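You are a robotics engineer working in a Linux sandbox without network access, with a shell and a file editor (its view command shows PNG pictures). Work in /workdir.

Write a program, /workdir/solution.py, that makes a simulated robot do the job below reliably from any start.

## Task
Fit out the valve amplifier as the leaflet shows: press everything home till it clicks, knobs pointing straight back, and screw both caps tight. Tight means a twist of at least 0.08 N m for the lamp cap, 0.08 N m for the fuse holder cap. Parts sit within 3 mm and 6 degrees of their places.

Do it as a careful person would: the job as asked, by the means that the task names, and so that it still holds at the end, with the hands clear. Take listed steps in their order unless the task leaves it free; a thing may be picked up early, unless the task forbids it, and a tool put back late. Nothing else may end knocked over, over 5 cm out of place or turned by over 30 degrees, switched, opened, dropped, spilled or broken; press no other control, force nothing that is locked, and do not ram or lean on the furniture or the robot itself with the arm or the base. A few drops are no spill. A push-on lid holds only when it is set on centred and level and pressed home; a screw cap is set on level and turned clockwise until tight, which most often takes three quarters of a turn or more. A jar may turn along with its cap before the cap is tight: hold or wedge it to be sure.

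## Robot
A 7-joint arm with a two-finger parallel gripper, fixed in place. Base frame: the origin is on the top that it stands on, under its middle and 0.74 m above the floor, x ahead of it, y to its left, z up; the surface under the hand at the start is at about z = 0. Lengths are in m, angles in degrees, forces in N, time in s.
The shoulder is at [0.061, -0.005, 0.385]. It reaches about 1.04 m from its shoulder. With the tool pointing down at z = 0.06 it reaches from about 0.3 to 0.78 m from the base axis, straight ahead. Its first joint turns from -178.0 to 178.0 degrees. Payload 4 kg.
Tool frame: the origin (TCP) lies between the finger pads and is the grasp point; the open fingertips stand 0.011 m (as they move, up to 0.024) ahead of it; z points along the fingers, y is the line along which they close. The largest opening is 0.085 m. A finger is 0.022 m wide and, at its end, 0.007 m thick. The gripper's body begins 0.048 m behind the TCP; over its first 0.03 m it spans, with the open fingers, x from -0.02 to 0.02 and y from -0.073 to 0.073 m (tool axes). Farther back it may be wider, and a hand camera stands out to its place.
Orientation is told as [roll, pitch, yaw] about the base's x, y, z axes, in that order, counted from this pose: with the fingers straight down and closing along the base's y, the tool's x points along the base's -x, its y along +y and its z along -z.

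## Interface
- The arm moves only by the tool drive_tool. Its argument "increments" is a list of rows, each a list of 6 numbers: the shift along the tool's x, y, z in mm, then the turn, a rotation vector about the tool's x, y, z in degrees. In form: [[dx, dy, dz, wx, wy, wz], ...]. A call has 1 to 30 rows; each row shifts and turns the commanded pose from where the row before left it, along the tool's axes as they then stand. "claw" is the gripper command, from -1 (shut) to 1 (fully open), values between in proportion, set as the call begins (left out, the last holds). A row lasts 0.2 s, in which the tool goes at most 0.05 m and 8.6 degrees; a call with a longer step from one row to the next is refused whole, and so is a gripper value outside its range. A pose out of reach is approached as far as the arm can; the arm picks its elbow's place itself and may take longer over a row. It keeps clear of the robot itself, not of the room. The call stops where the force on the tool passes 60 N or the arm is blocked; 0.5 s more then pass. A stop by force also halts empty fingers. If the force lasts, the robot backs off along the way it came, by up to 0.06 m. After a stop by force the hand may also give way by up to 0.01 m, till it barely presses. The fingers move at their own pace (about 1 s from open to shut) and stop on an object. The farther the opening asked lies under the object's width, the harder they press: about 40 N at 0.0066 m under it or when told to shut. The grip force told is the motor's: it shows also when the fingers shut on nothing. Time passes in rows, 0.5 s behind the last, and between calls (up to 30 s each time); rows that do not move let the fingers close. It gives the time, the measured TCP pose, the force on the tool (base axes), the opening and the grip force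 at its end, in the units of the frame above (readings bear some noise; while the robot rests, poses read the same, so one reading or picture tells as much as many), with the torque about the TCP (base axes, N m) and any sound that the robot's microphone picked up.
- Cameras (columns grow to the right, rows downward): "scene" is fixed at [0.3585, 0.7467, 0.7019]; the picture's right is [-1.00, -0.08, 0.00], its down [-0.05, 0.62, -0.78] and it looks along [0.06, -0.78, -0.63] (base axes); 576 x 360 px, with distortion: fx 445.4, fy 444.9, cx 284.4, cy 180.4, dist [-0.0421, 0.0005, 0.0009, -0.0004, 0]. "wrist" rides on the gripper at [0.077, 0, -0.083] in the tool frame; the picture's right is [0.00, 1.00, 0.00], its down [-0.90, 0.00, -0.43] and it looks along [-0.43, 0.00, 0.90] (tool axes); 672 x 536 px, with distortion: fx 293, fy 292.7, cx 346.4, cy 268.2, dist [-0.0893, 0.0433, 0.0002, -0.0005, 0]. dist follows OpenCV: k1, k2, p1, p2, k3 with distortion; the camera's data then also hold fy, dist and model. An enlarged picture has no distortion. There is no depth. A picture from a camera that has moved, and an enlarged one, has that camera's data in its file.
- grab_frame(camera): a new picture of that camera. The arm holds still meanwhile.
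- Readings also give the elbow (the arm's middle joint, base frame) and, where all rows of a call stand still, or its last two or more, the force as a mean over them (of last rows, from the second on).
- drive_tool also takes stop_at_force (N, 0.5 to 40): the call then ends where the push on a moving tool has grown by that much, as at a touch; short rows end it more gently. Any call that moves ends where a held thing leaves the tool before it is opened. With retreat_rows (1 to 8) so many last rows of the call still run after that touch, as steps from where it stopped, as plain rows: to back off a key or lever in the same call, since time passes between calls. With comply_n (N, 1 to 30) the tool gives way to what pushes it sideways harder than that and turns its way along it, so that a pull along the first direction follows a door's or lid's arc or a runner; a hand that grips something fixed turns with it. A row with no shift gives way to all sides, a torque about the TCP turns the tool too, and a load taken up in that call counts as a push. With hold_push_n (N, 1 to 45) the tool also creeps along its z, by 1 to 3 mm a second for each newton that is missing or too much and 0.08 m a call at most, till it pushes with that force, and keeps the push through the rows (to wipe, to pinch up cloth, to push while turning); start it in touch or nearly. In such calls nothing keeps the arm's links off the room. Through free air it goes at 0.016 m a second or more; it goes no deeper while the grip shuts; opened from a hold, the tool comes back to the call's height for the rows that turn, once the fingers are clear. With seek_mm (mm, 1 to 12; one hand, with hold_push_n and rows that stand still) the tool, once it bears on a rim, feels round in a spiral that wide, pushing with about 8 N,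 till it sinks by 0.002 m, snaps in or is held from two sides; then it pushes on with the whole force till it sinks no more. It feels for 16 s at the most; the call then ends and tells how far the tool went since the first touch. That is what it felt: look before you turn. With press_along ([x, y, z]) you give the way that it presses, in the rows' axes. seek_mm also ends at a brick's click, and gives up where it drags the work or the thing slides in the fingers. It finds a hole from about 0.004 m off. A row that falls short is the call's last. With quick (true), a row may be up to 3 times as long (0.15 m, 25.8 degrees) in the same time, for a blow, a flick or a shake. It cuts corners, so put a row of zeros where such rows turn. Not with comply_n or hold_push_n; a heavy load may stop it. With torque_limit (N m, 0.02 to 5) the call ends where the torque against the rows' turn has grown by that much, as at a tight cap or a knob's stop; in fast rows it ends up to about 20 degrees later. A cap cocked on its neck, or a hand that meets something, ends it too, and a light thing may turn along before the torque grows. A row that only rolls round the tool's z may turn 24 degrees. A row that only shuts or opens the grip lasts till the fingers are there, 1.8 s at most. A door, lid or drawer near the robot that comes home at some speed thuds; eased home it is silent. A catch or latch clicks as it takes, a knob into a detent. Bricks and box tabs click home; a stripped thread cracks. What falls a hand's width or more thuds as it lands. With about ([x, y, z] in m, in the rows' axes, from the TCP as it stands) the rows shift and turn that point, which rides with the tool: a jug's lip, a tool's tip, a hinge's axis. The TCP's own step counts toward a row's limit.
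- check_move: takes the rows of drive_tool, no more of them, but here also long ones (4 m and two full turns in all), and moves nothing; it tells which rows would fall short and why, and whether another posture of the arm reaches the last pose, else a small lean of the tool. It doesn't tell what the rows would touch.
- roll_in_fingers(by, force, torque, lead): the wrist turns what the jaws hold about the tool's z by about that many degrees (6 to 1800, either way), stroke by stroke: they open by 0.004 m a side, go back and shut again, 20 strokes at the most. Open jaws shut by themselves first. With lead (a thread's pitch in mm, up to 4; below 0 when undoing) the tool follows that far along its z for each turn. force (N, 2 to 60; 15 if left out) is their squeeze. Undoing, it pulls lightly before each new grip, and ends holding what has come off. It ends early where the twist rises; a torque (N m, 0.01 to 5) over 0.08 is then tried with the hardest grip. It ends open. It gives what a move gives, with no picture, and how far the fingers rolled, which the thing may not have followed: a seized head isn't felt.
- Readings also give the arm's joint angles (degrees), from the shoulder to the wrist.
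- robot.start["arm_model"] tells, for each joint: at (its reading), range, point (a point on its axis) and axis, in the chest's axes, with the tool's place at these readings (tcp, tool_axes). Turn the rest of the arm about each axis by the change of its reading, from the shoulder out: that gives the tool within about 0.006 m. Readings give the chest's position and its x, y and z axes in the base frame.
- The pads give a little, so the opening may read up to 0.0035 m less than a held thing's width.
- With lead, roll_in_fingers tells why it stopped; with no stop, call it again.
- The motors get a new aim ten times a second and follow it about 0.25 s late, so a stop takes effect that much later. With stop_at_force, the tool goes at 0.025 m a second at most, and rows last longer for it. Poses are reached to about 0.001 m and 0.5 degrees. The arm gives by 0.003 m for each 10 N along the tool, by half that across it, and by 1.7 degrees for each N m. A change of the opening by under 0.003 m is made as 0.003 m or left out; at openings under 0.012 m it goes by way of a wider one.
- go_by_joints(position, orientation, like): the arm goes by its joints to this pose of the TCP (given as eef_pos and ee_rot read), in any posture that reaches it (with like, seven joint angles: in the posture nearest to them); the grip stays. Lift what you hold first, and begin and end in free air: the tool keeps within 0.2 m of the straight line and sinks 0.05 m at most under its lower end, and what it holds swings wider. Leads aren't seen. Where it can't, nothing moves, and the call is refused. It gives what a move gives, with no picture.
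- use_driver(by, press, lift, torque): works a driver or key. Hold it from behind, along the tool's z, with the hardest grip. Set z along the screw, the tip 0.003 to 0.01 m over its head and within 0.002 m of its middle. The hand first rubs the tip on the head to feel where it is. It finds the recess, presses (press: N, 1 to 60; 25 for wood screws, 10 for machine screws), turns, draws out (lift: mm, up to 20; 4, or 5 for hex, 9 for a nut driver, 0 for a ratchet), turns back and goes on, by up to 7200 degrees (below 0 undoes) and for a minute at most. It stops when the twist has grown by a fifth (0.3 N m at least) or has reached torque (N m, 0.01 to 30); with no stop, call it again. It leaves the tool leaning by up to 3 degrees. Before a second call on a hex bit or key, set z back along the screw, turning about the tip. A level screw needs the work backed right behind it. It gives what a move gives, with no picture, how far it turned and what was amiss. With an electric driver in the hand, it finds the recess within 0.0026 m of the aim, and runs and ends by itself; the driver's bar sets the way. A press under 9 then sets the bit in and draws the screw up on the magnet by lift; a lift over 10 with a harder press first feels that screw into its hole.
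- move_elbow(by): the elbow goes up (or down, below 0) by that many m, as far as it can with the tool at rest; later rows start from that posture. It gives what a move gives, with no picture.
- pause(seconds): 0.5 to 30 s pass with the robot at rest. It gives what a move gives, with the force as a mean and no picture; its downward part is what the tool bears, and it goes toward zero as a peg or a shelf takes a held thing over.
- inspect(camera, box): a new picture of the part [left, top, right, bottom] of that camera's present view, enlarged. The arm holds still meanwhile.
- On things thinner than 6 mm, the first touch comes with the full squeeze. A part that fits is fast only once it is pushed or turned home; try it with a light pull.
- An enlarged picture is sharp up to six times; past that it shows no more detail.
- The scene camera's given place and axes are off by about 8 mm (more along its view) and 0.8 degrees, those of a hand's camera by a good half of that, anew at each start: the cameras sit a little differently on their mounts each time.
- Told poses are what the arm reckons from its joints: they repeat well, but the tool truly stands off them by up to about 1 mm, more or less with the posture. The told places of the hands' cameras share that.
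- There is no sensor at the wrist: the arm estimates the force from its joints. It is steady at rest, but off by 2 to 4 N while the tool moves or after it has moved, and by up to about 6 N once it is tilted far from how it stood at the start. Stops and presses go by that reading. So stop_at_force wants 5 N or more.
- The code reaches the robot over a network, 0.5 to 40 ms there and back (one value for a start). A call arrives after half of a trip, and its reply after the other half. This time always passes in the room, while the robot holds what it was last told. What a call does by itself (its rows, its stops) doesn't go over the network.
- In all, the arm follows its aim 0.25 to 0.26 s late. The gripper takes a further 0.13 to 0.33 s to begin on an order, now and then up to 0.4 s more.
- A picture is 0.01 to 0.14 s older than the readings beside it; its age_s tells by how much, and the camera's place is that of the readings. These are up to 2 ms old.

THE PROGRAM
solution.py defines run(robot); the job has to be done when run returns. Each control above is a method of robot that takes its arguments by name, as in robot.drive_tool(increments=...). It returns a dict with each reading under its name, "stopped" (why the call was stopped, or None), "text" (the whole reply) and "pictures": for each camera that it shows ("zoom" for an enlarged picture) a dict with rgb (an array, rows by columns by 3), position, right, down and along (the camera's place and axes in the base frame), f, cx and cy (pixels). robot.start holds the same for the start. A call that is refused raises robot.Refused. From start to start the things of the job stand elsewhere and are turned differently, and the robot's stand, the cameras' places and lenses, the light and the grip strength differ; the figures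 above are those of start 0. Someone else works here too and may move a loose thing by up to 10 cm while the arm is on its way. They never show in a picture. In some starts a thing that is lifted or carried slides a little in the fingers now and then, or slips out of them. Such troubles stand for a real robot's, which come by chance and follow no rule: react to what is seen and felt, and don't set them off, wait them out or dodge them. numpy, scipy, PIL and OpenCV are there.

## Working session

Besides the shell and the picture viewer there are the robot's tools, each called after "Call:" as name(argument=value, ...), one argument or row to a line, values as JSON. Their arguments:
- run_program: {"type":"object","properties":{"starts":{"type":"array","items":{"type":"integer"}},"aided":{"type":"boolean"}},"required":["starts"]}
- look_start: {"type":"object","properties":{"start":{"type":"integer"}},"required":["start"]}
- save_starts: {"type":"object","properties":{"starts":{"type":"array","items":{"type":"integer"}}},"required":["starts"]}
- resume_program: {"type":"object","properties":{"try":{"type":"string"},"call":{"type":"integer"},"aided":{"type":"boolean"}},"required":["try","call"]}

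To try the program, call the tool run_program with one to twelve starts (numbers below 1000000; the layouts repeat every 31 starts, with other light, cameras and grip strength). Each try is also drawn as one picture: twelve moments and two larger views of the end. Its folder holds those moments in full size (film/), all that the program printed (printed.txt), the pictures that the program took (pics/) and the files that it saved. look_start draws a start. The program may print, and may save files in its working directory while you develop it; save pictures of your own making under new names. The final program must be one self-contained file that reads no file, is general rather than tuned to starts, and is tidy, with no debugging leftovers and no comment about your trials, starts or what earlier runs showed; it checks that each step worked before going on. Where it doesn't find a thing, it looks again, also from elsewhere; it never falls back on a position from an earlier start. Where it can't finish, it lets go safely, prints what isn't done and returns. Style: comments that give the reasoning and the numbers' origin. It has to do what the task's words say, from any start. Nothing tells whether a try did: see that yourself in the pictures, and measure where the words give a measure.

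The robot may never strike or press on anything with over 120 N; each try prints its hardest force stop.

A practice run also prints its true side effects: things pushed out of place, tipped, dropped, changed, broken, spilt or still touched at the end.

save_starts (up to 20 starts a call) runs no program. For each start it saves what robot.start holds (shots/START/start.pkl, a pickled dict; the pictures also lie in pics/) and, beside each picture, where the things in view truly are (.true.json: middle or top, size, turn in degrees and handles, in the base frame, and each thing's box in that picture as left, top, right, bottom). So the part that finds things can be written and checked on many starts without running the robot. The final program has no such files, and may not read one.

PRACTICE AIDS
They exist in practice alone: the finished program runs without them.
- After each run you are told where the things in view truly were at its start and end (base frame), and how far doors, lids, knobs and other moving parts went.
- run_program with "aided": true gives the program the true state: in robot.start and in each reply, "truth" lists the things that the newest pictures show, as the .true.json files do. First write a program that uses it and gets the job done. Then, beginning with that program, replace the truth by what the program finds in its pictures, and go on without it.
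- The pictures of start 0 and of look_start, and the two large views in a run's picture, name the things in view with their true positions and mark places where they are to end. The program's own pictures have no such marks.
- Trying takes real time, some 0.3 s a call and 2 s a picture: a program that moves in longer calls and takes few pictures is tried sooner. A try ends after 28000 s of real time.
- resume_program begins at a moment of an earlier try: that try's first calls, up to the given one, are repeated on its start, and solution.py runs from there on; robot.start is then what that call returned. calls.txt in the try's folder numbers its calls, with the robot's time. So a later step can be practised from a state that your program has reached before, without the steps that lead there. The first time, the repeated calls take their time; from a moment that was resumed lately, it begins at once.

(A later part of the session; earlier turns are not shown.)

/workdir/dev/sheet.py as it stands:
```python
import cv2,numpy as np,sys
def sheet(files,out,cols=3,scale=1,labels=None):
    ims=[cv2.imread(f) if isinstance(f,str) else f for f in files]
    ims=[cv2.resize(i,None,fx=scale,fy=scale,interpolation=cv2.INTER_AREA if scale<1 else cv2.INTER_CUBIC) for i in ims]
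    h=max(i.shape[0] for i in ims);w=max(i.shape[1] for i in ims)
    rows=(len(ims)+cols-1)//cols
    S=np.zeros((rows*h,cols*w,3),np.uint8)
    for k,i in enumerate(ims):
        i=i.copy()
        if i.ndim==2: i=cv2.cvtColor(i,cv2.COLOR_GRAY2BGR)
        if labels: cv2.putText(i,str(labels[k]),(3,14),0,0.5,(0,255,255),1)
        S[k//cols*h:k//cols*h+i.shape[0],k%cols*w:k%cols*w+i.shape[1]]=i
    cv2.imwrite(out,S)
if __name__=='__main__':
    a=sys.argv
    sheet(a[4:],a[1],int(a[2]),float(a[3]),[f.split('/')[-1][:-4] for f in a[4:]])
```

```bash
cd /workdir; cat src/70_survey.py
```

```text
# --------------------------------------------------------------------------------------
# Surveying the bench
# --------------------------------------------------------------------------------------

CALIBRATED, FIXTURE_SEEN = 0.55, 0.42  # shares of edges that tell a true fit from a chance one
WORTH_A_LOOK = 0.04  # the score below which a rough sighting is a chance one
CLOSE_RADIUS = 0.125  # of the ball that a close-up of an area takes in: a whole tray
# Large parts are sought first, so that they are not taken for small ones.
SEARCH_ORDER = (RECTIFIER, POWER, SHIELD, PREAMP, LAMP_CAP, KNOB, FUSE_CAP, BULB, FUSE)


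class Surveyor:
    """Keeps the bench's record true to what the wrist camera sees."""

    def __init__(self, mover):
        self.mover, self.arm, self.bench = mover, mover.arm, mover.bench

    def find_chassis(self):
        """Finds the chassis from high up, calibrates the camera on it, and finds the leaflet."""
        bench = self.bench
        for side in (15, 55, -25, 95, -65):
            middle = SHOULDER * [1, 1, 0] + 0.3 * heading(side)
            with contextlib.suppress(Trouble):
                self.mover.look(middle, 0.62, slanted(5, side), dips=[-12])
            overview = self.arm.picture()
            pose, support = search_fixture([overview], CHASSIS, Plan(middle, 0.45, 3 * MM), bench.level)
            if support > FIXTURE_SEEN:
                bench.move(CHASSIS, pose)
                if pictures := self.calibrate():
                    bench.leaflet = search_leaflet([overview] + pictures, bench.row()) or bench.leaflet
                    return
        raise Trouble("the chassis was not found")

    def calibrate(self):
        """Rolling the tool shows the camera's offset across it, leaning shows the offset along it.
        Gives the pictures taken, or None if they don't agree."""
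        bench, row, pictures, tools = self.bench, self.bench.row(), [], []
        for along, slant, side, roll in ((-60, 30, 180, -100), (0, 10, 0, -100), (60, 30, 0, 0),
                                         (0, 22, -90, 0), (-60, 30, 180, 100), (60, 25, 0, 100)):
            point = row.place(np.array([along, -15, CHASSIS.top]) * MM)
            sides = row.yaw + side + np.array([0, -30, 30, -60, 60])
            spins = bearing(point - SHOULDER) + 180 + roll + np.array([0, -20, 20, -40, 40])
            with contextlib.suppress(Trouble):
                self.mover.look(point, 0.28, slanted(slant, sides), spins)
                pictures.append(self.arm.picture())
                tools.append(self.arm.tool)
        if len(pictures) < 4:
            return None
        mount_error, pose, support = calibrate(pictures, bench.poses[CHASSIS], bench.part_solids())
        if support < CALIBRATED:
            return None
        bench.move(CHASSIS, pose)
        bench.level = pose.pos[2]
        plate = np.vstack([picture.colours(CHASSIS.face(pose)) for picture in pictures])
        self.arm.align(stacked(tools), stacked([picture.told for picture in pictures]))
        self.arm.calibration.mount_error = mount_error
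        self.arm.calibration.plate_rgb = tuple(np.median(plate, 0))
        return pictures

    def views(self, point, radius, distance, slant, bearings, wide=True):
        """Wide pictures and close-ups of the ball about a point, from each of the bearings."""
        wides, closes = [], []
        for side in bearings:
            try:
                self.mover.look(point, distance, slanted(slant, side + np.array([0, -20, 20])))
            except Dropped:
                raise
            except Trouble:
                continue
            wides += [self.arm.picture()] if wide else []
            closes.append(self.arm.close_up(point, radius))
        return wides, closes

    def missing(self):
        """How many parts of each kind are not accounted for."""
        known = self.bench.parts + [self.mover.load] * bool(self.mover.load)
        return (collections.Counter(seat.kind for seat in SEATS)
                - collections.Counter(part.kind for part in known))

    def places(self):
        """Where to look for things: beside the chassis's ends, on it, and then all around it."""
        bench = self.bench
        for fixture, x in ((RACK, -0.32), (TRAY, 0.32)):
            yield bench.poses[fixture].pos if fixture in bench.poses else bench.row().place([x, 0, 0])
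        around = [(way * x, y) for x, y in ((0.5, -0.1), (0.3, -0.22), (0.3, 0.25)) for way in (1, -1)]
        for x, y in [(0, 0)] + around:
            point = bench.row().place([x, y, 0])
            out = (point - SHOULDER) * [1, 1, 0]
            yield point + unit(out) * max(0, 0.25 - norm(out))  # nearer, the arm hides too much

    def search(self, first=None, needed=None, side=45):
        """Looks at one area after another till a part of the needed kind is known, or all parts."""
        areas = []
        for point in itertools.chain([] if first is None else [first], self.places()):
            if areas and (not self.missing() or self.bench.loose(needed)):
                break
            if all(norm((point - plan.middle)[:2]) > 0.05 for _, plan in areas):
                areas += self.study(point, side)
            if RACK in self.bench.poses and TRAY in self.bench.poses:
                self.find_strays([area for area in areas if area[0]])
                areas = [([], plan) for _, plan in areas]

    def study(self, point, side):
        """Looks at an area from four sides, beginning with this one, and checks the fixtures and the
        parts that belong there. Gives a list of the areas looked at: their pictures and their plans."""
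        bench = self.bench
        point = np.r_[point[:2], bench.level + 0.015]
        sides = bench.row().yaw + side + np.arange(0, 360, 90)
        wide, close = self.views(point, CLOSE_RADIUS, 0.31, 19, sides)
        plan = Plan(point, 0.26, 2 * MM)
        if len(wide) < 2:
            return []
        moved = [fixture for fixture in (CHASSIS, RACK, TRAY) if self.locate(fixture, plan, wide, close)]
        for part in [part for part in bench.parts if not part.seat]:
            pictures = sharpest(close, part.middle)
            if len(pictures) > 2 and not self.confirm(part, pictures, lean=2):
                bench.parts.remove(part)
        for fixture in (RACK, TRAY):
            if fixture in bench.poses and norm((bench.poses[fixture].pos - point)[:2]) < 0.05:
                self.check_store(fixture, close)
        areas = [(wide + close, plan)]
        for fixture in moved:
            if norm((bench.poses[fixture].pos - point)[:2]) >= 0.05:
                areas += self.study(bench.poses[fixture].pos, side)
        return areas

    def locate(self, fixture, plan, wide, close):
        """Updates a fixture's pose if the pictures should show it. Tells whether it is newly there."""
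        bench, old = self.bench, self.bench.poses.get(fixture)
        if old and norm((old.pos - plan.middle)[:2]) > 0.12 + max(fixture.size) / 2 * MM:
            return False
        others = [solid for other, pose in bench.poses.items() if other is not fixture
                  for solid in other.solids(pose)] + bench.part_solids()
        pose, support = fit_fixture(wide, fixture, old, others) if old else (None, 0)
        anew = support < FIXTURE_SEEN or face_share(wide, fixture, pose) < 0.4
        if anew:
            pose, support = search_fixture(wide, fixture, plan, bench.level, others)
            if support < FIXTURE_SEEN:
                if fixture is CHASSIS:
                    self.find_chassis()
                return False
            if old and abs(wrap(pose.yaw - old.yaw)) > 90:  # the outline is alike both ways round
                pose = pose @ HALF_TURN
        if norm((pose.pos - plan.middle)[:2]) < 0.05:
            pose = fit_fixture(close, fixture, pose, others, shift=1)[0]
        bench.move(fixture, pose)
        return anew

    def check_store(self, fixture, pictures):
        """Looks for missing parts where they are kept. On first sight these also show which way
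        round the fixture stands."""
        bench, trials = self.bench, []
        first_sight = not any(part.kind is seat.kind for part in bench.parts
                              for seat in STORES if seat.fixture is fixture)
        for pose in [bench.poses[fixture], bench.poses[fixture] @ HALF_TURN][:1 + first_sight]:
            bench.poses[fixture] = pose
            seats = [seat for seat in STORES
                     if seat.fixture is fixture and self.missing()[seat.kind] and bench.vacant(seat)]
            # Parts lean a little in their holes, the slimmer the more.
            trials.append((pose, [fit_part(pictures, seat.kind, bench.place(seat, seat.home), bench.things(),
                                           lean=0.3 + (seat.mouth - seat.home) / seat.kind.radius)
                                  for seat in seats]))
        bench.poses[fixture], sightings = max(trials, key=lambda trial: sum(s.score for s in trial[1]))
        for sighting in sorted(sightings, key=lambda s: -s.certainty):
            # Fits to empty places in a store stay under 0.15, those to parts in them reach 0.4.
            if sighting.certainty > 0.28 and self.missing()[sighting.part.kind]:
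                bench.parts.append(sighting.part)
                self.read_pointer(sighting.part, pictures)

    def find_strays(self, areas):
        """Finds missing parts anywhere in the areas, then notes what else lies there."""
        bench = self.bench
        for kind in SEARCH_ORDER:
            if not self.missing()[kind]:
                continue
            sightings = [s for area in areas for s in TintMap(*area, bench).sightings(kind)]
            for sighting in sorted(sightings, key=lambda s: -s.score)[:self.missing()[kind] + 2]:
                taken = distance_to(bench.part_solids(), sighting.part.middle) < 0
                if self.missing()[kind] and sighting.score > WORTH_A_LOOK and not taken:
                    self.examine(sighting.part)
        for pictures, plan in areas:
            tint_map = TintMap(pictures, plan, bench)
            bench.clutter = [old for old in bench.clutter if norm(old.plan.middle - plan.middle) > 0.1]
            bench.clutter.append(Clutter(tint_map))
            bench.bare |= tint_map.bare()

    def close_views(self, part):
        """Close-ups of a part toward both its ends and from its side, or else from higher up,
        till three show it clear of the cloth."""
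        along = bearing(part.pose.axis) if part.lying else self.bench.row().yaw
        pictures, hull = [], part.pose.place(part.kind.hull)
        for slant, side in ((35, 0), (35, 90), (35, 180), (35, 270), (16, 290), (16, 160), (16, 70), (16, 0)):
            if sum(picture.veiled(hull).mean() < 0.3 for picture in pictures) < 3:
                pictures += self.views(part.middle, 0.02 + part.kind.length / 2 * MM, 0.29 - slant * MM,
                                       slant, [along + side], wide=False)[1]
        return pictures

    def examine(self, part):
        """Takes close looks at what may be a part, and notes it if it is one."""
        pictures, others, sighting = self.close_views(part), self.bench.things(), Sighting(part, 0, 0)
        for _ in range(2):  # from a poor start, the fit needs a second round
            if sighting.certainty < 0.6:
                sighting = fit_either_way(pictures, part.kind, sighting.part.pose, self.bench, others,
                                          thorough=True)
        if sighting.certainty > 0.46 and len(pictures) > 1:  # a plug in the cable case reaches 0.42
            part = sighting.part
            if part.kind.hole:
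                part.pose = max(part.pose, end_for_end(part.kind, part.pose),
                                key=lambda pose: hole_shown(pictures, part.kind, pose, others))
            self.bench.parts.append(part)
            self.read_pointer(part, pictures)

    def check_seat(self, seat):
        """Notes a part that has got into its seat unseen, as by slipping out of the fingers there."""
        bench = self.bench
        pictures = self.close_views(Part(seat.kind, bench.place(seat, seat.snug)))
        sighting = max((fit_part(pictures, seat.kind, bench.place(seat, height), bench.things(), 1, 1.5, 2)
                        for height in np.arange(seat.home, seat.snug + 8, 3)), key=lambda s: s.score)
        if sighting.proves(seat):
            sighting.part.seat = seat
            bench.parts.append(sighting.part)
            self.read_pointer(sighting.part, pictures)

    def confirm(self, part, pictures, **spreads):
        """Whether the pictures show a known part about where it should be; refines its pose if so."""
        sighting = fit_part(pictures, part.kind, part.pose, self.bench.things(part), **spreads)
        if there := sighting.proves(part.seat):
            part.pose = sighting.part.pose
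            self.read_pointer(part, pictures)
        return there

    def glance(self, part, **spreads):
        """The same from where the hand is or, if something stands in the way, from where nothing does.
        A part that isn't seen from several sides either is struck from the record."""
        points = part.pose.place(part.kind.hull)
        points, others = points[points[:, 2] > part.middle[2]], self.bench.things(part)
        eye = self.arm.camera.pos
        # Seen from under 30 degrees above its top, a knob's pointer shows less than half of its error.
        too_flat = part.kind is KNOB and part.seat and unit(eye - part.top)[2] < 0.5
        if too_flat or in_sight(others, points, eye).mean() < 0.6:
            ways = np.vstack([slanted(slant, range(0, 360, 30)) for slant in (10, 25)])
            shares = np.array([in_sight(others, points, part.middle + 0.25 * way).mean() for way in ways])
            self.mover.look(part.middle, 0.25, ways[shares > shares.max() - 0.1], dips=[-14])
        picture = self.arm.close_up(part.middle, 0.015 + part.kind.length / 2 * MM)
        if not (self.confirm(part, [picture], **spreads)
                or self.confirm(part, self.close_views(part), shift=3, rise=1, lean=3, swing=8)):
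            self.bench.parts.remove(part)
            raise Trouble(f"the {part.kind.name} is not where it should be", part.middle)

    @staticmethod
    def read_pointer(part, pictures):
        if part.kind is KNOB:
            poses = (along_pointer(picture, part.pose) for picture in sharpest(pictures, part.top))
            part.pose = next(filter(None, poses), part.pose)
```

Call:
run_program(
  starts=[190,191,192,193,194,195,196,197],
)

```text
start 190: the program ran to its end; ended at 1315 s after 875 calls; force stops 1, the hardest at 60 N; side effects: none; picture: runs/041_start190/film.png
truly, at the start (base frame, m): amplifier chassis middle [0.355, -0.035, 0.057], turned -136.0 degrees; preamp valve middle [0.572, 0.253, 0.041], turned -133.0 degrees; valve shield middle [0.211, -0.281, 0.039], turned -135.0 degrees; preamp valve middle [0.531, 0.21, 0.041], turned -133.0 degrees; valve shield middle [0.165, -0.327, 0.039], turned -135.0 degrees; preamp valve middle [0.458, 0.203, 0.011], turned 24.0 degrees; valve shield middle [0.119, -0.373, 0.039], turned -135.0 degrees; power valve middle [0.618, 0.211, 0.05], turned -133.0 degrees; power valve middle [0.576, 0.167, 0.05], turned -133.0 degrees; rectifier valve middle [0.535, 0.123, 0.055], turned -133.0 degrees; amplifier knob middle [0.178, -0.244, 0.017], turned -115.0 degrees; amplifier knob middle [0.134, -0.288, 0.017], turned -170.0 degrees; amplifier knob middle [0.09, -0.332, 0.017], turned -85.0 degrees; amplifier knob middle [0.139, -0.222, 0.017], turned -145.0 degrees; amplifier knob middle [0.095, -0.266, 0.017], turned -105.0 degrees; amplifier knob middle [0.051, -0.31, 0.017], turned 170.0 degrees
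truly, at the end (base frame, m): amplifier chassis middle [0.355, -0.035, 0.057], turned -136.0 degrees; valve shield middle [0.383, -0.006, 0.083], turned -61.0 degrees; valve shield middle [0.462, 0.071, 0.083], turned -122.0 degrees; valve shield middle [0.423, 0.033, 0.083], turned -2.0 degrees; power valve middle [0.291, -0.094, 0.094], turned -151.0 degrees; power valve middle [0.336, -0.051, 0.094], turned -166.0 degrees; rectifier valve middle [0.245, -0.137, 0.099], turned 149.0 degrees; amplifier knob middle [0.293, 0.0, 0.064], turned -135.0 degrees; amplifier knob middle [0.325, 0.03, 0.064], turned -137.0 degrees; amplifier knob middle [0.261, -0.031, 0.064], turned -135.0 degrees; amplifier knob middle [0.388, 0.091, 0.064], turned -136.0 degrees; amplifier knob middle [0.357, 0.061, 0.064], turned -136.0 degrees; amplifier knob middle [0.42, 0.122, 0.064], turned -136.0 degrees; lamp cap middle [0.225, -0.065, 0.073], turned -76.0 degrees; fuse holder cap middle [0.192, -0.098, 0.079], turned -77.0 degrees; knob board middle [0.117, -0.279, 0.01], turned -135.0 degrees
knob: the knob cannot be put there as it is held
bulb: the bulb has shifted
bulb: the fingers did not get hold of the bulb
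bulb: the fingers did not get hold of the bulb

start 191: the program ran to its end; ended at 3711 s after 2268 calls; force stops 0; side effects: none; picture: runs/041_start191/film.png
truly, at the start (base frame, m): amplifier chassis middle [0.284, 0.126, 0.057], turned 89.0 degrees; preamp valve middle [0.247, 0.527, 0.011], turned 167.0 degrees; valve shield middle [0.36, -0.162, 0.022], turned 101.0 degrees; preamp valve middle [0.238, 0.422, 0.041], turned -90.0 degrees; valve shield middle [0.343, -0.21, 0.039], turned -92.0 degrees; preamp valve middle [0.238, 0.362, 0.041], turned -90.0 degrees; valve shield middle [0.341, -0.275, 0.039], turned -92.0 degrees; power valve middle [0.3, 0.482, 0.05], turned -90.0 degrees; power valve middle [0.3, 0.422, 0.05], turned -90.0 degrees; rectifier valve middle [0.3, 0.362, 0.055], turned -90.0 degrees; amplifier knob middle [0.296, -0.141, 0.017], turned -72.0 degrees; amplifier knob middle [0.293, -0.202, 0.017], turned -127.0 degrees; amplifier knob middle [0.291, -0.264, 0.017], turned -42.0 degrees; amplifier knob middle [0.252, -0.151, 0.017], turned -102.0 degrees; amplifier knob middle [0.25, -0.213, 0.017], turned -62.0 degrees; amplifier knob middle [0.248, -0.275, 0.017], turned -147.0 degrees
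truly, at the end (base frame, m): amplifier chassis middle [0.285, 0.126, 0.057], turned 89.0 degrees; preamp valve middle [0.288, 0.092, 0.086], turned 50.0 degrees; valve shield middle [0.357, -0.161, 0.022], turned 164.0 degrees; preamp valve middle [0.284, 0.031, 0.081], turned -107.0 degrees; valve shield middle [0.343, -0.21, 0.039], turned -92.0 degrees; preamp valve middle [0.282, -0.024, 0.081], turned -121.0 degrees; valve shield middle [0.341, -0.275, 0.039], turned -92.0 degrees; power valve middle [0.3, 0.482, 0.05], turned -90.0 degrees; power valve middle [0.3, 0.422, 0.05], turned -90.0 degrees; rectifier valve middle [0.3, 0.362, 0.055], turned -90.0 degrees; amplifier knob middle [0.354, 0.189, 0.064], turned 91.0 degrees; amplifier knob middle [0.351, 0.057, 0.064], turned 86.0 degrees; amplifier knob middle [0.352, 0.101, 0.064], turned 89.0 degrees; amplifier knob middle [0.353, 0.145, 0.064], turned 90.0 degrees; amplifier knob middle [0.35, 0.013, 0.064], turned 88.0 degrees; amplifier knob middle [0.348, -0.031, 0.064], turned 90.0 degrees
preamp valve: the preamp valve has shifted
preamp valve: the preamp valve does not click
no preamp valve is to be seen
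not done: the preamp valve at (-40, -2)
not done: the shield at (-150, -2)
not done: the shield at (-95, -2)
not done: the shield at (-40, -2)
not done: the power valve at (25, -2)
not done: the power valve at (87, -2)
not done: the rectifier at (150, -2)

start 192: the program ran to its end; ended at 1550 s after 978 calls; force stops 0; side effects: none; picture: runs/041_start192/film.png
truly, at the start (base frame, m): amplifier chassis middle [0.287, 0.262, 0.057], turned -91.0 degrees; preamp valve middle [0.238, 0.632, 0.041], turned -90.0 degrees; valve shield middle [0.354, 0.042, 0.02], turned 142.0 degrees; preamp valve middle [0.19, 0.541, 0.011], turned -97.0 degrees; valve shield middle [0.365, -0.02, 0.022], turned -80.0 degrees; preamp valve middle [0.238, 0.512, 0.041], turned -90.0 degrees; valve shield middle [0.36, -0.154, 0.022], turned -91.0 degrees; power valve middle [0.3, 0.632, 0.05], turned -90.0 degrees; power valve middle [0.3, 0.572, 0.05], turned -90.0 degrees; rectifier valve middle [0.3, 0.512, 0.055], turned -90.0 degrees; amplifier knob middle [0.298, 0.003, 0.017], turned -70.0 degrees; amplifier knob middle [0.298, -0.059, 0.017], turned -125.0 degrees; amplifier knob middle [0.298, -0.121, 0.017], turned -40.0 degrees; amplifier knob middle [0.255, -0.009, 0.017], turned -100.0 degrees; amplifier knob middle [0.255, -0.071, 0.017], turned -60.0 degrees; amplifier knob middle [0.255, -0.133, 0.017], turned -145.0 degrees
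truly, at the end (base frame, m): amplifier chassis middle [0.287, 0.262, 0.057], turned -91.0 degrees; valve shield middle [0.286, 0.302, 0.083], turned -2.0 degrees; valve shield middle [0.287, 0.357, 0.083], turned -25.0 degrees; valve shield middle [0.289, 0.412, 0.083], turned 2.0 degrees; power valve middle [0.284, 0.237, 0.094], turned 164.0 degrees; power valve middle [0.282, 0.175, 0.094], turned 178.0 degrees; rectifier valve middle [0.281, 0.112, 0.099], turned -106.0 degrees; amplifier knob middle [0.218, 0.243, 0.064], turned -91.0 degrees; amplifier knob middle [0.219, 0.287, 0.064], turned -90.0 degrees; amplifier knob middle [0.222, 0.375, 0.064], turned -91.0 degrees; amplifier knob middle [0.217, 0.199, 0.064], turned -91.0 degrees; amplifier knob middle [0.22, 0.331, 0.064], turned -93.0 degrees; amplifier knob middle [0.223, 0.419, 0.064], turned -90.0 degrees; lamp cap middle [0.216, 0.149, 0.073], turned 44.0 degrees; fuse holder cap middle [0.215, 0.102, 0.079], turned -46.0 degrees; knob board middle [0.28, -0.065, 0.01], turned -90.0 degrees
bulb: the bulb has shifted
bulb: the part slipped out of the fingers

start 193: the program ran to its end; ended at 1351 s after 853 calls; force stops 0; side effects: none; picture: runs/041_start193/film.png
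truly, at the start (base frame, m): amplifier chassis middle [0.288, 0.216, 0.057], turned -89.0 degrees; preamp valve middle [0.192, 0.599, 0.011], turned 164.0 degrees; valve shield middle [0.392, 0.0, 0.014], turned 68.0 degrees; preamp valve middle [0.238, 0.522, 0.041], turned -90.0 degrees; valve shield middle [0.372, -0.123, 0.022], turned 95.0 degrees; preamp valve middle [0.238, 0.462, 0.041], turned -90.0 degrees; valve shield middle [0.384, -0.204, 0.021], turned 18.0 degrees; power valve middle [0.3, 0.582, 0.05], turned -90.0 degrees; power valve middle [0.3, 0.522, 0.05], turned -90.0 degrees; rectifier valve middle [0.3, 0.462, 0.055], turned -90.0 degrees; amplifier knob middle [0.298, -0.047, 0.017], turned -70.0 degrees; amplifier knob middle [0.298, -0.109, 0.017], turned -125.0 degrees; amplifier knob middle [0.298, -0.171, 0.017], turned -40.0 degrees; amplifier knob middle [0.255, -0.059, 0.017], turned -100.0 degrees; amplifier knob middle [0.255, -0.121, 0.017], turned -60.0 degrees; amplifier knob middle [0.255, -0.183, 0.017], turned -145.0 degrees
truly, at the end (base frame, m): amplifier chassis middle [0.288, 0.216, 0.057], turned -89.0 degrees; preamp valve middle [0.286, 0.256, 0.081], turned 32.0 degrees; valve shield middle [0.286, 0.256, 0.083], turned 32.0 degrees; valve shield middle [0.285, 0.311, 0.083], turned 16.0 degrees; valve shield middle [0.284, 0.366, 0.083], turned 153.0 degrees; power valve middle [0.287, 0.129, 0.094], turned -119.0 degrees; power valve middle [0.287, 0.191, 0.094], turned -119.0 degrees; rectifier valve middle [0.289, 0.066, 0.1], turned -104.0 degrees; amplifier knob middle [0.221, 0.15, 0.064], turned -90.0 degrees; amplifier knob middle [0.22, 0.238, 0.064], turned -88.0 degrees; amplifier knob middle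 [0.219, 0.282, 0.064], turned -89.0 degrees; amplifier knob middle [0.221, 0.194, 0.064], turned -90.0 degrees; amplifier knob middle [0.219, 0.326, 0.064], turned -89.0 degrees; amplifier knob middle [0.218, 0.37, 0.064], turned -89.0 degrees; lamp cap middle [0.222, 0.1, 0.073], turned -44.0 degrees; fuse holder cap middle [0.223, 0.053, 0.079], turned -44.0 degrees
shield: the shield is not where it should be

start 194: the program ran to its end; ended at 1297 s after 815 calls; force stops 0; side effects: none; picture: runs/041_start194/film.png
truly, at the start (base frame, m): amplifier chassis middle [0.287, 0.215, 0.057], turned -96.0 degrees; preamp valve middle [0.238, 0.582, 0.041], turned -90.0 degrees; valve shield middle [0.357, -0.069, 0.022], turned -157.0 degrees; preamp valve middle [0.19, 0.514, 0.011], turned 80.0 degrees; valve shield middle [0.348, -0.115, 0.039], turned -90.0 degrees; preamp valve middle [0.238, 0.462, 0.041], turned -90.0 degrees; valve shield middle [0.411, -0.199, 0.014], turned -2.0 degrees; power valve middle [0.3, 0.582, 0.05], turned -90.0 degrees; power valve middle [0.3, 0.522, 0.05], turned -90.0 degrees; rectifier valve middle [0.3, 0.462, 0.055], turned -90.0 degrees; amplifier knob middle [0.298, -0.047, 0.017], turned -70.0 degrees; amplifier knob middle [0.298, -0.109, 0.017], turned -125.0 degrees; amplifier knob middle [0.298, -0.171, 0.017], turned -40.0 degrees; amplifier knob middle [0.25, -0.08, 0.017], turned 89.0 degrees; amplifier knob middle [0.255, -0.121, 0.017], turned -60.0 degrees; amplifier knob middle [0.255, -0.183, 0.017], turned -145.0 degrees
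truly, at the end (base frame, m): amplifier chassis middle [0.287, 0.215, 0.057], turned -96.0 degrees; valve shield middle [0.289, 0.255, 0.083], turned -50.0 degrees; preamp valve middle [0.288, 0.256, 0.081], turned -61.0 degrees; valve shield middle [0.3, 0.365, 0.083], turned -21.0 degrees; valve shield middle [0.295, 0.31, 0.083], turned 67.0 degrees; power valve middle [0.283, 0.191, 0.094], turned -141.0 degrees; power valve middle [0.277, 0.129, 0.094], turned -111.0 degrees; rectifier valve middle [0.27, 0.066, 0.099], turned -171.0 degrees; amplifier knob middle [0.218, 0.201, 0.064], turned -96.0 degrees; amplifier knob middle [0.226, 0.289, 0.064], turned -95.0 degrees; amplifier knob middle [0.222, 0.245, 0.064], turned -96.0 degrees; amplifier knob middle [0.213, 0.158, 0.064], turned -95.0 degrees; amplifier knob middle [0.235, 0.376, 0.064], turned -94.0 degrees; amplifier knob middle [0.231, 0.333, 0.064], turned -95.0 degrees; lamp cap middle [0.208, 0.108, 0.073], turned 68.0 degrees; fuse holder cap middle [0.204, 0.061, 0.079], turned -36.0 degrees
shield: the shield has shifted

start 195: the program ran to its end; ended at 1176 s after 769 calls; force stops 0; side effects: none; picture: runs/041_start195/film.png
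truly, at the start (base frame, m): amplifier chassis middle [0.284, 0.147, 0.057], turned -93.0 degrees; preamp valve middle [0.193, 0.516, 0.011], turned -87.0 degrees; valve shield middle [0.348, -0.1, 0.039], turned -90.0 degrees; preamp valve middle [0.244, 0.474, 0.041], turned -92.0 degrees; valve shield middle [0.348, -0.165, 0.039], turned -90.0 degrees; preamp valve middle [0.242, 0.414, 0.041], turned -92.0 degrees; valve shield middle [0.372, -0.233, 0.022], turned 163.0 degrees; power valve middle [0.308, 0.532, 0.05], turned -92.0 degrees; power valve middle [0.306, 0.472, 0.05], turned -92.0 degrees; rectifier valve middle [0.358, 0.405, 0.015], turned -16.0 degrees; amplifier knob middle [0.298, -0.097, 0.017], turned -70.0 degrees; amplifier knob middle [0.298, -0.159, 0.017], turned -125.0 degrees; amplifier knob middle [0.298, -0.221, 0.017], turned -40.0 degrees; amplifier knob middle [0.255, -0.109, 0.017], turned -100.0 degrees; amplifier knob middle [0.255, -0.171, 0.017], turned -60.0 degrees; amplifier knob middle [0.255, -0.233, 0.017], turned -145.0 degrees
truly, at the end (base frame, m): amplifier chassis middle [0.284, 0.147, 0.057], turned -93.0 degrees; valve shield middle [0.287, 0.242, 0.083], turned -19.0 degrees; valve shield middle [0.291, 0.297, 0.083], turned -3.0 degrees; valve shield middle [0.284, 0.187, 0.083], turned -4.0 degrees; power valve middle [0.28, 0.122, 0.094], turned -123.0 degrees; power valve middle [0.276, 0.06, 0.094], turned -103.0 degrees; rectifier valve middle [0.272, -0.003, 0.099], turned -19.0 degrees; amplifier knob middle [0.212, 0.086, 0.064], turned -94.0 degrees; amplifier knob middle [0.22, 0.218, 0.064], turned -93.0 degrees; amplifier knob middle [0.217, 0.174, 0.064], turned -93.0 degrees; amplifier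 knob middle [0.214, 0.13, 0.064], turned -93.0 degrees; amplifier knob middle [0.225, 0.306, 0.064], turned -95.0 degrees; amplifier knob middle [0.222, 0.262, 0.064], turned -94.0 degrees; lamp cap middle [0.209, 0.036, 0.073], turned -48.0 degrees; fuse holder cap middle [0.206, -0.01, 0.079], turned -48.0 degrees; knob board middle [0.28, -0.165, 0.01], turned -90.0 degrees
fuse cap: the fuse cap has slid in the fingers

start 196: the program ran to its end; ended at 1006 s after 686 calls; force stops 0; side effects: none; picture: runs/041_start196/film.png
truly, at the start (base frame, m): amplifier chassis middle [0.346, -0.035, 0.057], turned -137.0 degrees; preamp valve middle [0.577, 0.25, 0.041], turned -137.0 degrees; valve shield middle [0.211, -0.281, 0.039], turned -135.0 degrees; preamp valve middle [0.533, 0.21, 0.041], turned -137.0 degrees; valve shield middle [0.165, -0.327, 0.039], turned -135.0 degrees; preamp valve middle [0.489, 0.169, 0.041], turned -137.0 degrees; valve shield middle [0.138, -0.378, 0.022], turned 60.0 degrees; power valve middle [0.619, 0.205, 0.05], turned -137.0 degrees; power valve middle [0.575, 0.164, 0.05], turned -137.0 degrees; rectifier valve middle [0.531, 0.123, 0.055], turned -137.0 degrees; amplifier knob middle [0.178, -0.244, 0.017], turned -115.0 degrees; amplifier knob middle [0.134, -0.288, 0.017], turned -170.0 degrees; amplifier knob middle [0.09, -0.332, 0.017], turned -85.0 degrees; amplifier knob middle [0.139, -0.222, 0.017], turned -145.0 degrees; amplifier knob middle [0.095, -0.266, 0.017], turned -105.0 degrees; amplifier knob middle [0.051, -0.31, 0.017], turned 170.0 degrees
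truly, at the end (base frame, m): amplifier chassis middle [0.346, -0.035, 0.057], turned -137.0 degrees; valve shield middle [0.414, 0.031, 0.083], turned -17.0 degrees; valve shield middle [0.455, 0.069, 0.083], turned 44.0 degrees; valve shield middle [0.374, -0.007, 0.083], turned 148.0 degrees; power valve middle [0.327, -0.051, 0.094], turned 178.0 degrees; power valve middle [0.281, -0.093, 0.094], turned -152.0 degrees; rectifier valve middle [0.235, -0.136, 0.099], turned 148.0 degrees; amplifier knob middle [0.252, -0.03, 0.064], turned -137.0 degrees; amplifier knob middle [0.381, 0.09, 0.064], turned -136.0 degrees; amplifier knob middle [0.317, 0.03, 0.064], turned -137.0 degrees; amplifier knob middle [0.349, 0.06, 0.064], turned -137.0 degrees; amplifier knob middle [0.413, 0.12, 0.064], turned -137.0 degrees; amplifier knob middle [0.285, 0.0, 0.064], turned -136.0 degrees; lamp cap middle [0.216, -0.064, 0.073], turned -77.0 degrees; fuse holder cap middle [0.182, -0.096, 0.079], turned -77.0 degrees; knob board middle [0.117, -0.279, 0.01], turned -135.0 degrees
shield: the shield has shifted

start 197: the program ran to its end; ended at 1208 s after 788 calls; force stops 0; side effects: none; picture: runs/041_start197/film.png
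truly, at the start (base frame, m): amplifier chassis middle [0.282, 0.212, 0.057], turned -87.0 degrees; preamp valve middle [0.172, 0.605, 0.011], turned 157.0 degrees; valve shield middle [0.348, -0.05, 0.039], turned -90.0 degrees; preamp valve middle [0.237, 0.515, 0.041], turned -93.0 degrees; valve shield middle [0.348, -0.115, 0.039], turned -90.0 degrees; preamp valve middle [0.19, 0.504, 0.01], turned 155.0 degrees; valve shield middle [0.348, -0.18, 0.039], turned -90.0 degrees; power valve middle [0.302, 0.572, 0.05], turned -93.0 degrees; power valve middle [0.299, 0.512, 0.05], turned -93.0 degrees; rectifier valve middle [0.296, 0.452, 0.055], turned -93.0 degrees; amplifier knob middle [0.298, -0.047, 0.017], turned -70.0 degrees; amplifier knob middle [0.298, -0.109, 0.017], turned -125.0 degrees; amplifier knob middle [0.298, -0.171, 0.017], turned -40.0 degrees; amplifier knob middle [0.255, -0.059, 0.017], turned -100.0 degrees; amplifier knob middle [0.255, -0.121, 0.017], turned -60.0 degrees; amplifier knob middle [0.255, -0.183, 0.017], turned -145.0 degrees
truly, at the end (base frame, m): amplifier chassis middle [0.282, 0.212, 0.057], turned -87.0 degrees; valve shield middle [0.275, 0.307, 0.083], turned -117.0 degrees; valve shield middle [0.273, 0.362, 0.083], turned -28.0 degrees; preamp valve middle [0.278, 0.252, 0.081], turned -26.0 degrees; valve shield middle [0.278, 0.252, 0.083], turned -132.0 degrees; power valve middle [0.281, 0.187, 0.094], turned -102.0 degrees; power valve middle [0.284, 0.125, 0.094], turned -118.0 degrees; rectifier valve middle [0.287, 0.062, 0.099], turned -162.0 degrees; amplifier knob middle [0.215, 0.188, 0.064], turned -87.0 degrees; amplifier knob middle [0.209, 0.319, 0.064], turned -87.0 degrees; amplifier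 knob middle [0.217, 0.144, 0.064], turned -85.0 degrees; amplifier knob middle [0.213, 0.232, 0.064], turned -87.0 degrees; amplifier knob middle [0.207, 0.363, 0.064], turned -88.0 degrees; amplifier knob middle [0.211, 0.276, 0.064], turned -87.0 degrees; lamp cap middle [0.22, 0.094, 0.073], turned -27.0 degrees; fuse holder cap middle [0.222, 0.047, 0.079], turned -42.0 degrees
bulb: the fingers cannot get at the bulb
```

```bash
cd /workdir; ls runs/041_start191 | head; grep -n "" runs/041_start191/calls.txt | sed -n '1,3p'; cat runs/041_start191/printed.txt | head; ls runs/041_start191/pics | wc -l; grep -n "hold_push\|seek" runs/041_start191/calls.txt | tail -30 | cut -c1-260
```

```text
calls.txt
film
film.png
pics
printed.txt
solution.py
1:1 4.6 s drive_tool
2:2 5.6 s pause
3:3 5.6 s grab_frame
preamp valve: the preamp valve has shifted
preamp valve: the preamp valve does not click
no preamp valve is to be seen
not done: the preamp valve at (-40, -2)
not done: the shield at (-150, -2)
not done: the shield at (-95, -2)
not done: the shield at (-40, -2)
not done: the power valve at (25, -2)
not done: the power valve at (87, -2)
not done: the rectifier at (150, -2)
1302
```

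View /workdir/runs/041_start191/film.png

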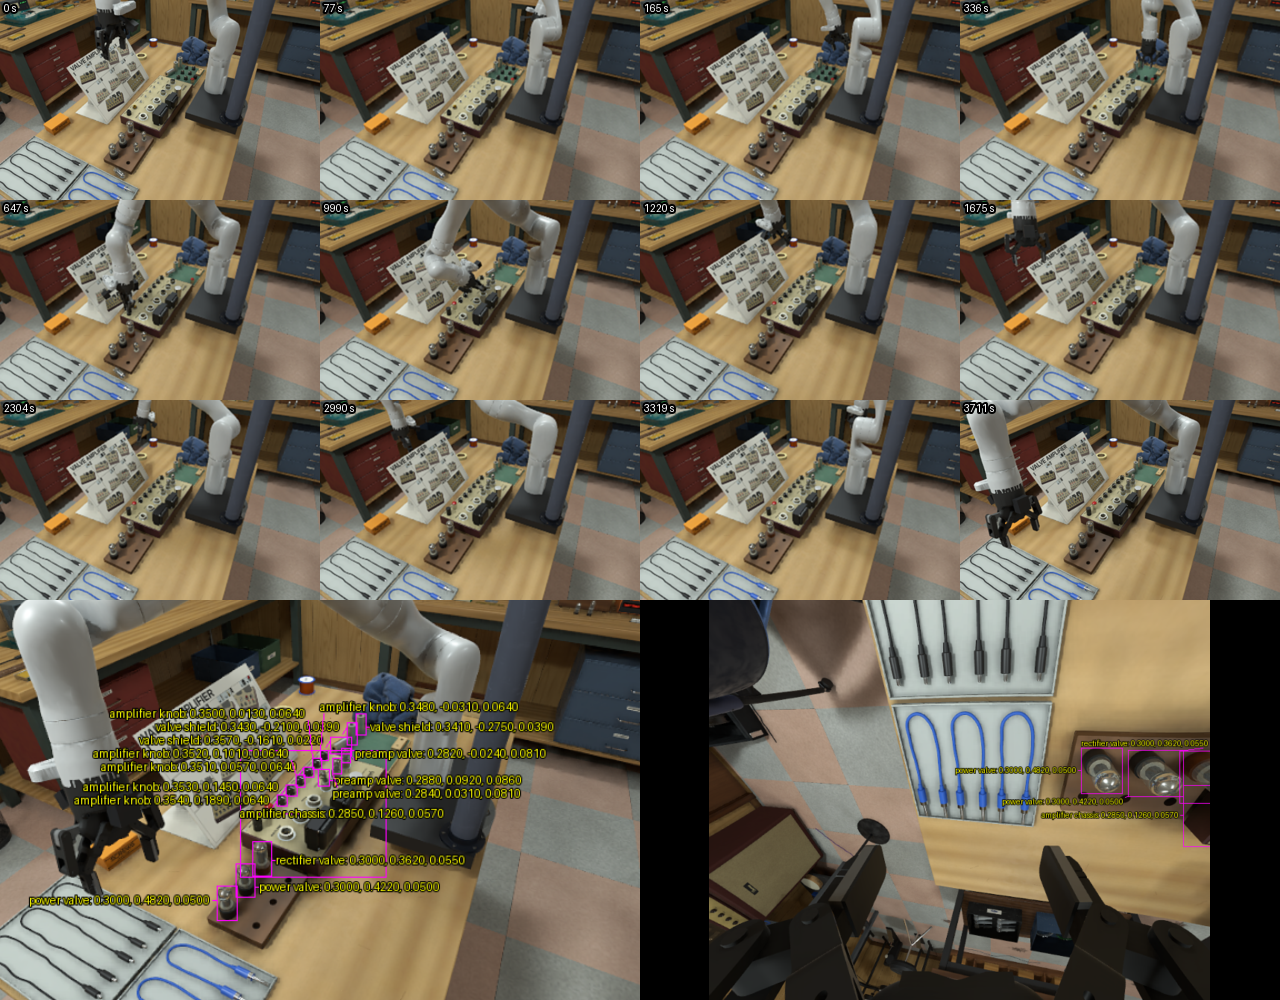

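```bash
cd /workdir; awk '$2>900 && $2<1120' runs/041_start191/calls.txt | awk '{printf "%s:%s:%s ", $1,$2,substr($4,1,7)} END{print ""}'; ls runs/041_start191/pics | grep png | awk -F_ '$1>600 && $1<760' | tr '\n' ' '; sed -n 1,60p dev/rn.py
```

```text
556:900.4:drive_t 557:901.8:drive_t 558:902.9:drive_t 559:904.0:drive_t 560:905.7:drive_t 561:908.8:drive_t 562:913.5:drive_t 563:915.2:drive_t 564:915.2:inspect 565:917.0:drive_t 566:917.9:drive_t 567:918.8:drive_t 568:920.1:drive_t 569:921.4:drive_t 570:925.4:drive_t 571:927.6:go_by_j 572:928.5:drive_t 573:929.8:drive_t 574:931.3:drive_t 575:932.5:drive_t 576:934.1:drive_t 577:934.1:inspect 578:936.0:drive_t 579:939.5:drive_t 580:940.4:drive_t 581:940.4:inspect 582:942.0:drive_t 583:943.7:drive_t 584:945.5:drive_t 585:946.5:drive_t 586:947.5:drive_t 587:947.5:inspect 588:949.3:drive_t 589:950.2:drive_t 590:951.1:drive_t 591:953.1:drive_t 592:954.0:drive_t 593:954.9:drive_t 594:955.8:drive_t 595:956.7:drive_t 596:958.0:drive_t 597:959.3:drive_t 598:966.0:drive_t 599:966.6:drive_t 600:968.4:go_by_j 601:969.5:drive_t 602:969.5:inspect 603:969.5:grab_fr 604:970.5:drive_t 605:971.4:drive_t 606:973.1:drive_t 607:984.7:drive_t 608:986.0:drive_t 609:987.3:drive_t 610:988.4:drive_t 611:990.4:drive_t 612:991.9:drive_t 613:991.9:inspect 614:993.3:drive_t 615:998.0:drive_t 616:1000.1:go_by_j 617:1000.8:drive_t 618:1002.0:drive_t 619:1002.9:drive_t 620:1003.8:drive_t 621:1005.5:drive_t 622:1006.8:drive_t 623:1008.1:drive_t 624:1009.4:drive_t 625:1010.7:drive_t 626:1012.0:drive_t 627:1013.1:drive_t 628:1014.6:drive_t 629:1016.5:drive_t 630:1018.4:drive_t 631:1019.4:pause 632:1019.4:grab_fr 633:1019.4:inspect 634:1021.6:drive_t 635:1022.6:pause 636:1022.6:grab_fr 637:1022.6:inspect 638:1026.0:drive_t 639:1027.0:pause 640:1027.0:grab_fr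 641:1027.0:inspect 642:1033.6:drive_t 643:1035.1:drive_t 644:1037.3:go_by_j 645:1038.3:pause 646:1038.3:grab_fr 647:1038.4:inspect 648:1043.1:drive_t 649:1044.1:pause 650:1044.1:inspect 651:1046.5:drive_t 652:1047.5:pause 653:1047.5:inspect 654:1051.1:drive_t 655:1053.3:go_by_j 656:1054.3:pause 657:1054.4:inspect 658:1059.0:drive_t 659:1060.0:pause 660:1060.0:inspect 661:1064.8:drive_t 662:1065.8:pause 663:1065.8:inspect 664:1068.7:drive_t 665:1070.5:go_by_j 666:1071.5:pause 667:1071.5:inspect 668:1072.9:drive_t 669:1073.9:pause 670:1073.9:inspect 671:1080.5:drive_t 672:1082.2:drive_t 673:1086.3:go_by_j 674:1087.3:pause 675:1087.3:inspect 676:1092.5:drive_t 677:1094.3:go_by_j 678:1095.3:pause 679:1095.3:inspect 680:1100.4:drive_t 681:1102.3:go_by_j 682:1103.3:pause 683:1103.3:grab_fr 684:1103.3:inspect 685:1105.5:drive_t 686:1106.5:pause 687:1106.5:grab_fr 688:1106.5:inspect 689:1108.7:drive_t 690:1109.7:pause 691:1109.7:grab_fr 692:1109.7:inspect 693:1112.8:drive_t 694:1114.9:go_by_j 695:1115.9:pause 696:1115.9:grab_fr 697:1116.0:inspect 
601_zoom.png 602_wrist.png 614_zoom.png 627_zoom.png 632_zoom.png 638_zoom.png 653_zoom.png 654_wrist.png 665_zoom.png 684_wrist.png 685_zoom.png 688_wrist.png 689_zoom.png 692_wrist.png 693_zoom.png 698_wrist.png 699_zoom.png 703_zoom.png 706_zoom.png 710_zoom.png 713_zoom.png 716_zoom.png 720_zoom.png 723_zoom.png 728_zoom.png 732_zoom.png 737_wrist.png 738_zoom.png 741_wrist.png 742_zoom.png 745_wrist.png 746_zoom.png 750_wrist.png 751_zoom.png 754_zoom.png 758_zoom.png from sol import *
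import pickle,glob,json,os,time,sys
from sheet import sheet
CAMERA_MOUNT = Pose([0.077, 0, -0.083], about(Y, -25.47) @ about(UP, 90))
KINDS={k.name:k for k in SEARCH_ORDER}
def rundir(r): return glob.glob('/workdir/runs/%03d_start%s/'%(int(r.split(':')[0]),r.split(':')[1] if ':' in r else '*'))[0]
class Run:
    def __init__(s,r):
        s.d=rundir(r); f=s.d+'end.pkl'
        if not os.path.exists(f): f=sorted(glob.glob(s.d+'[spt][0-9]*.pkl'),key=lambda x:x[-8:])[-1]
        s.st=pickle.load(open(f,'rb')); s.cal=Calibration(Pose(*s.st["mount"]) if "mount" in s.st else CAMERA_MOUNT,Pose(*s.st["err"]),s.st["plate"])
        files=sorted([f for f in glob.glob(s.d+'pics/*.png') if not os.path.basename(f).startswith('000')],key=lambda f:int(os.path.basename(f).split('_')[0]))
        calls=[int(l.split()[0]) for l in open(s.d+'calls.txt') if l.split()[-1] in('inspect','grab_frame')]
        mine=[int(l.split()[0]) for l in open(s.d+'log.txt') if l.split()[-1] in('inspect','grab_frame')]
        s.files=dict(zip(mine,files[len(files)-len(mine):] if len(files)>len(mine) else files))
    def pic(s,n,margin=3*MM):
        d=json.load(open(s.files[n][:-3]+'json')); d['rgb']=cv2.imread(s.files[n])[...,::-1]
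        return Picture(d,s.cal,s.st['widths'].get(n,0.085),margin)
    def bench(s,name='end'):
        st=pickle.load(open(s.d+name+'.pkl','rb')); b=Bench(); b.level=st['level']; b.bare=st['bare']; b.leaflet=Pose(*st['leaflet']) if st.get('leaflet') else None
        b.poses={f:Pose(*st['poses'][f.name]) for f in (CHASSIS,TRAY,RACK) if f.name in st['poses']}
        b.parts=[Part(KINDS[n],Pose(*p),None if k is None else SEATS[k]) for n,p,k in st['parts']]
        for mid,lv,aside in st['clutter']:
            c=Clutter.__new__(Clutter); c.plan=Plan(mid,0.26,2*MM); c.level=lv; c.aside=aside; b.clutter.append(c)
        b.st=st; return b
def bgr(P): return P.rgb[...,::-1].copy()
def dots(im,P,pts,col=(0,0,255),r=10):
    for u,v in P.project(pts): cv2.circle(im,(int(u*16),int(v*16)),r,col,-1,cv2.LINE_AA,4)
    return im
def draw(im,P,part,col=(0,0,255)):
    pts,_=part_edges(part.kind,[])(P,part.pose); return dots(im,P,part.pose.place(pts),col,14)
if __name__=='__main__':
    # rn.py cols scale run:start n n n run:start n n ...
    ims=[];lab=[]
    for a in sys.argv[3:]:
        if ':' in a: R=Run(a); name=a
        else:
            n=max([k for k in R.files if k<=int(a)] or [min(R.files)]); ims.append(R.files[n]); lab.append('%s #%d'%(name,n))
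    sheet(ims,'/workdir/view/a.png',int(sys.argv[1]),float(sys.argv[2]),lab)
```

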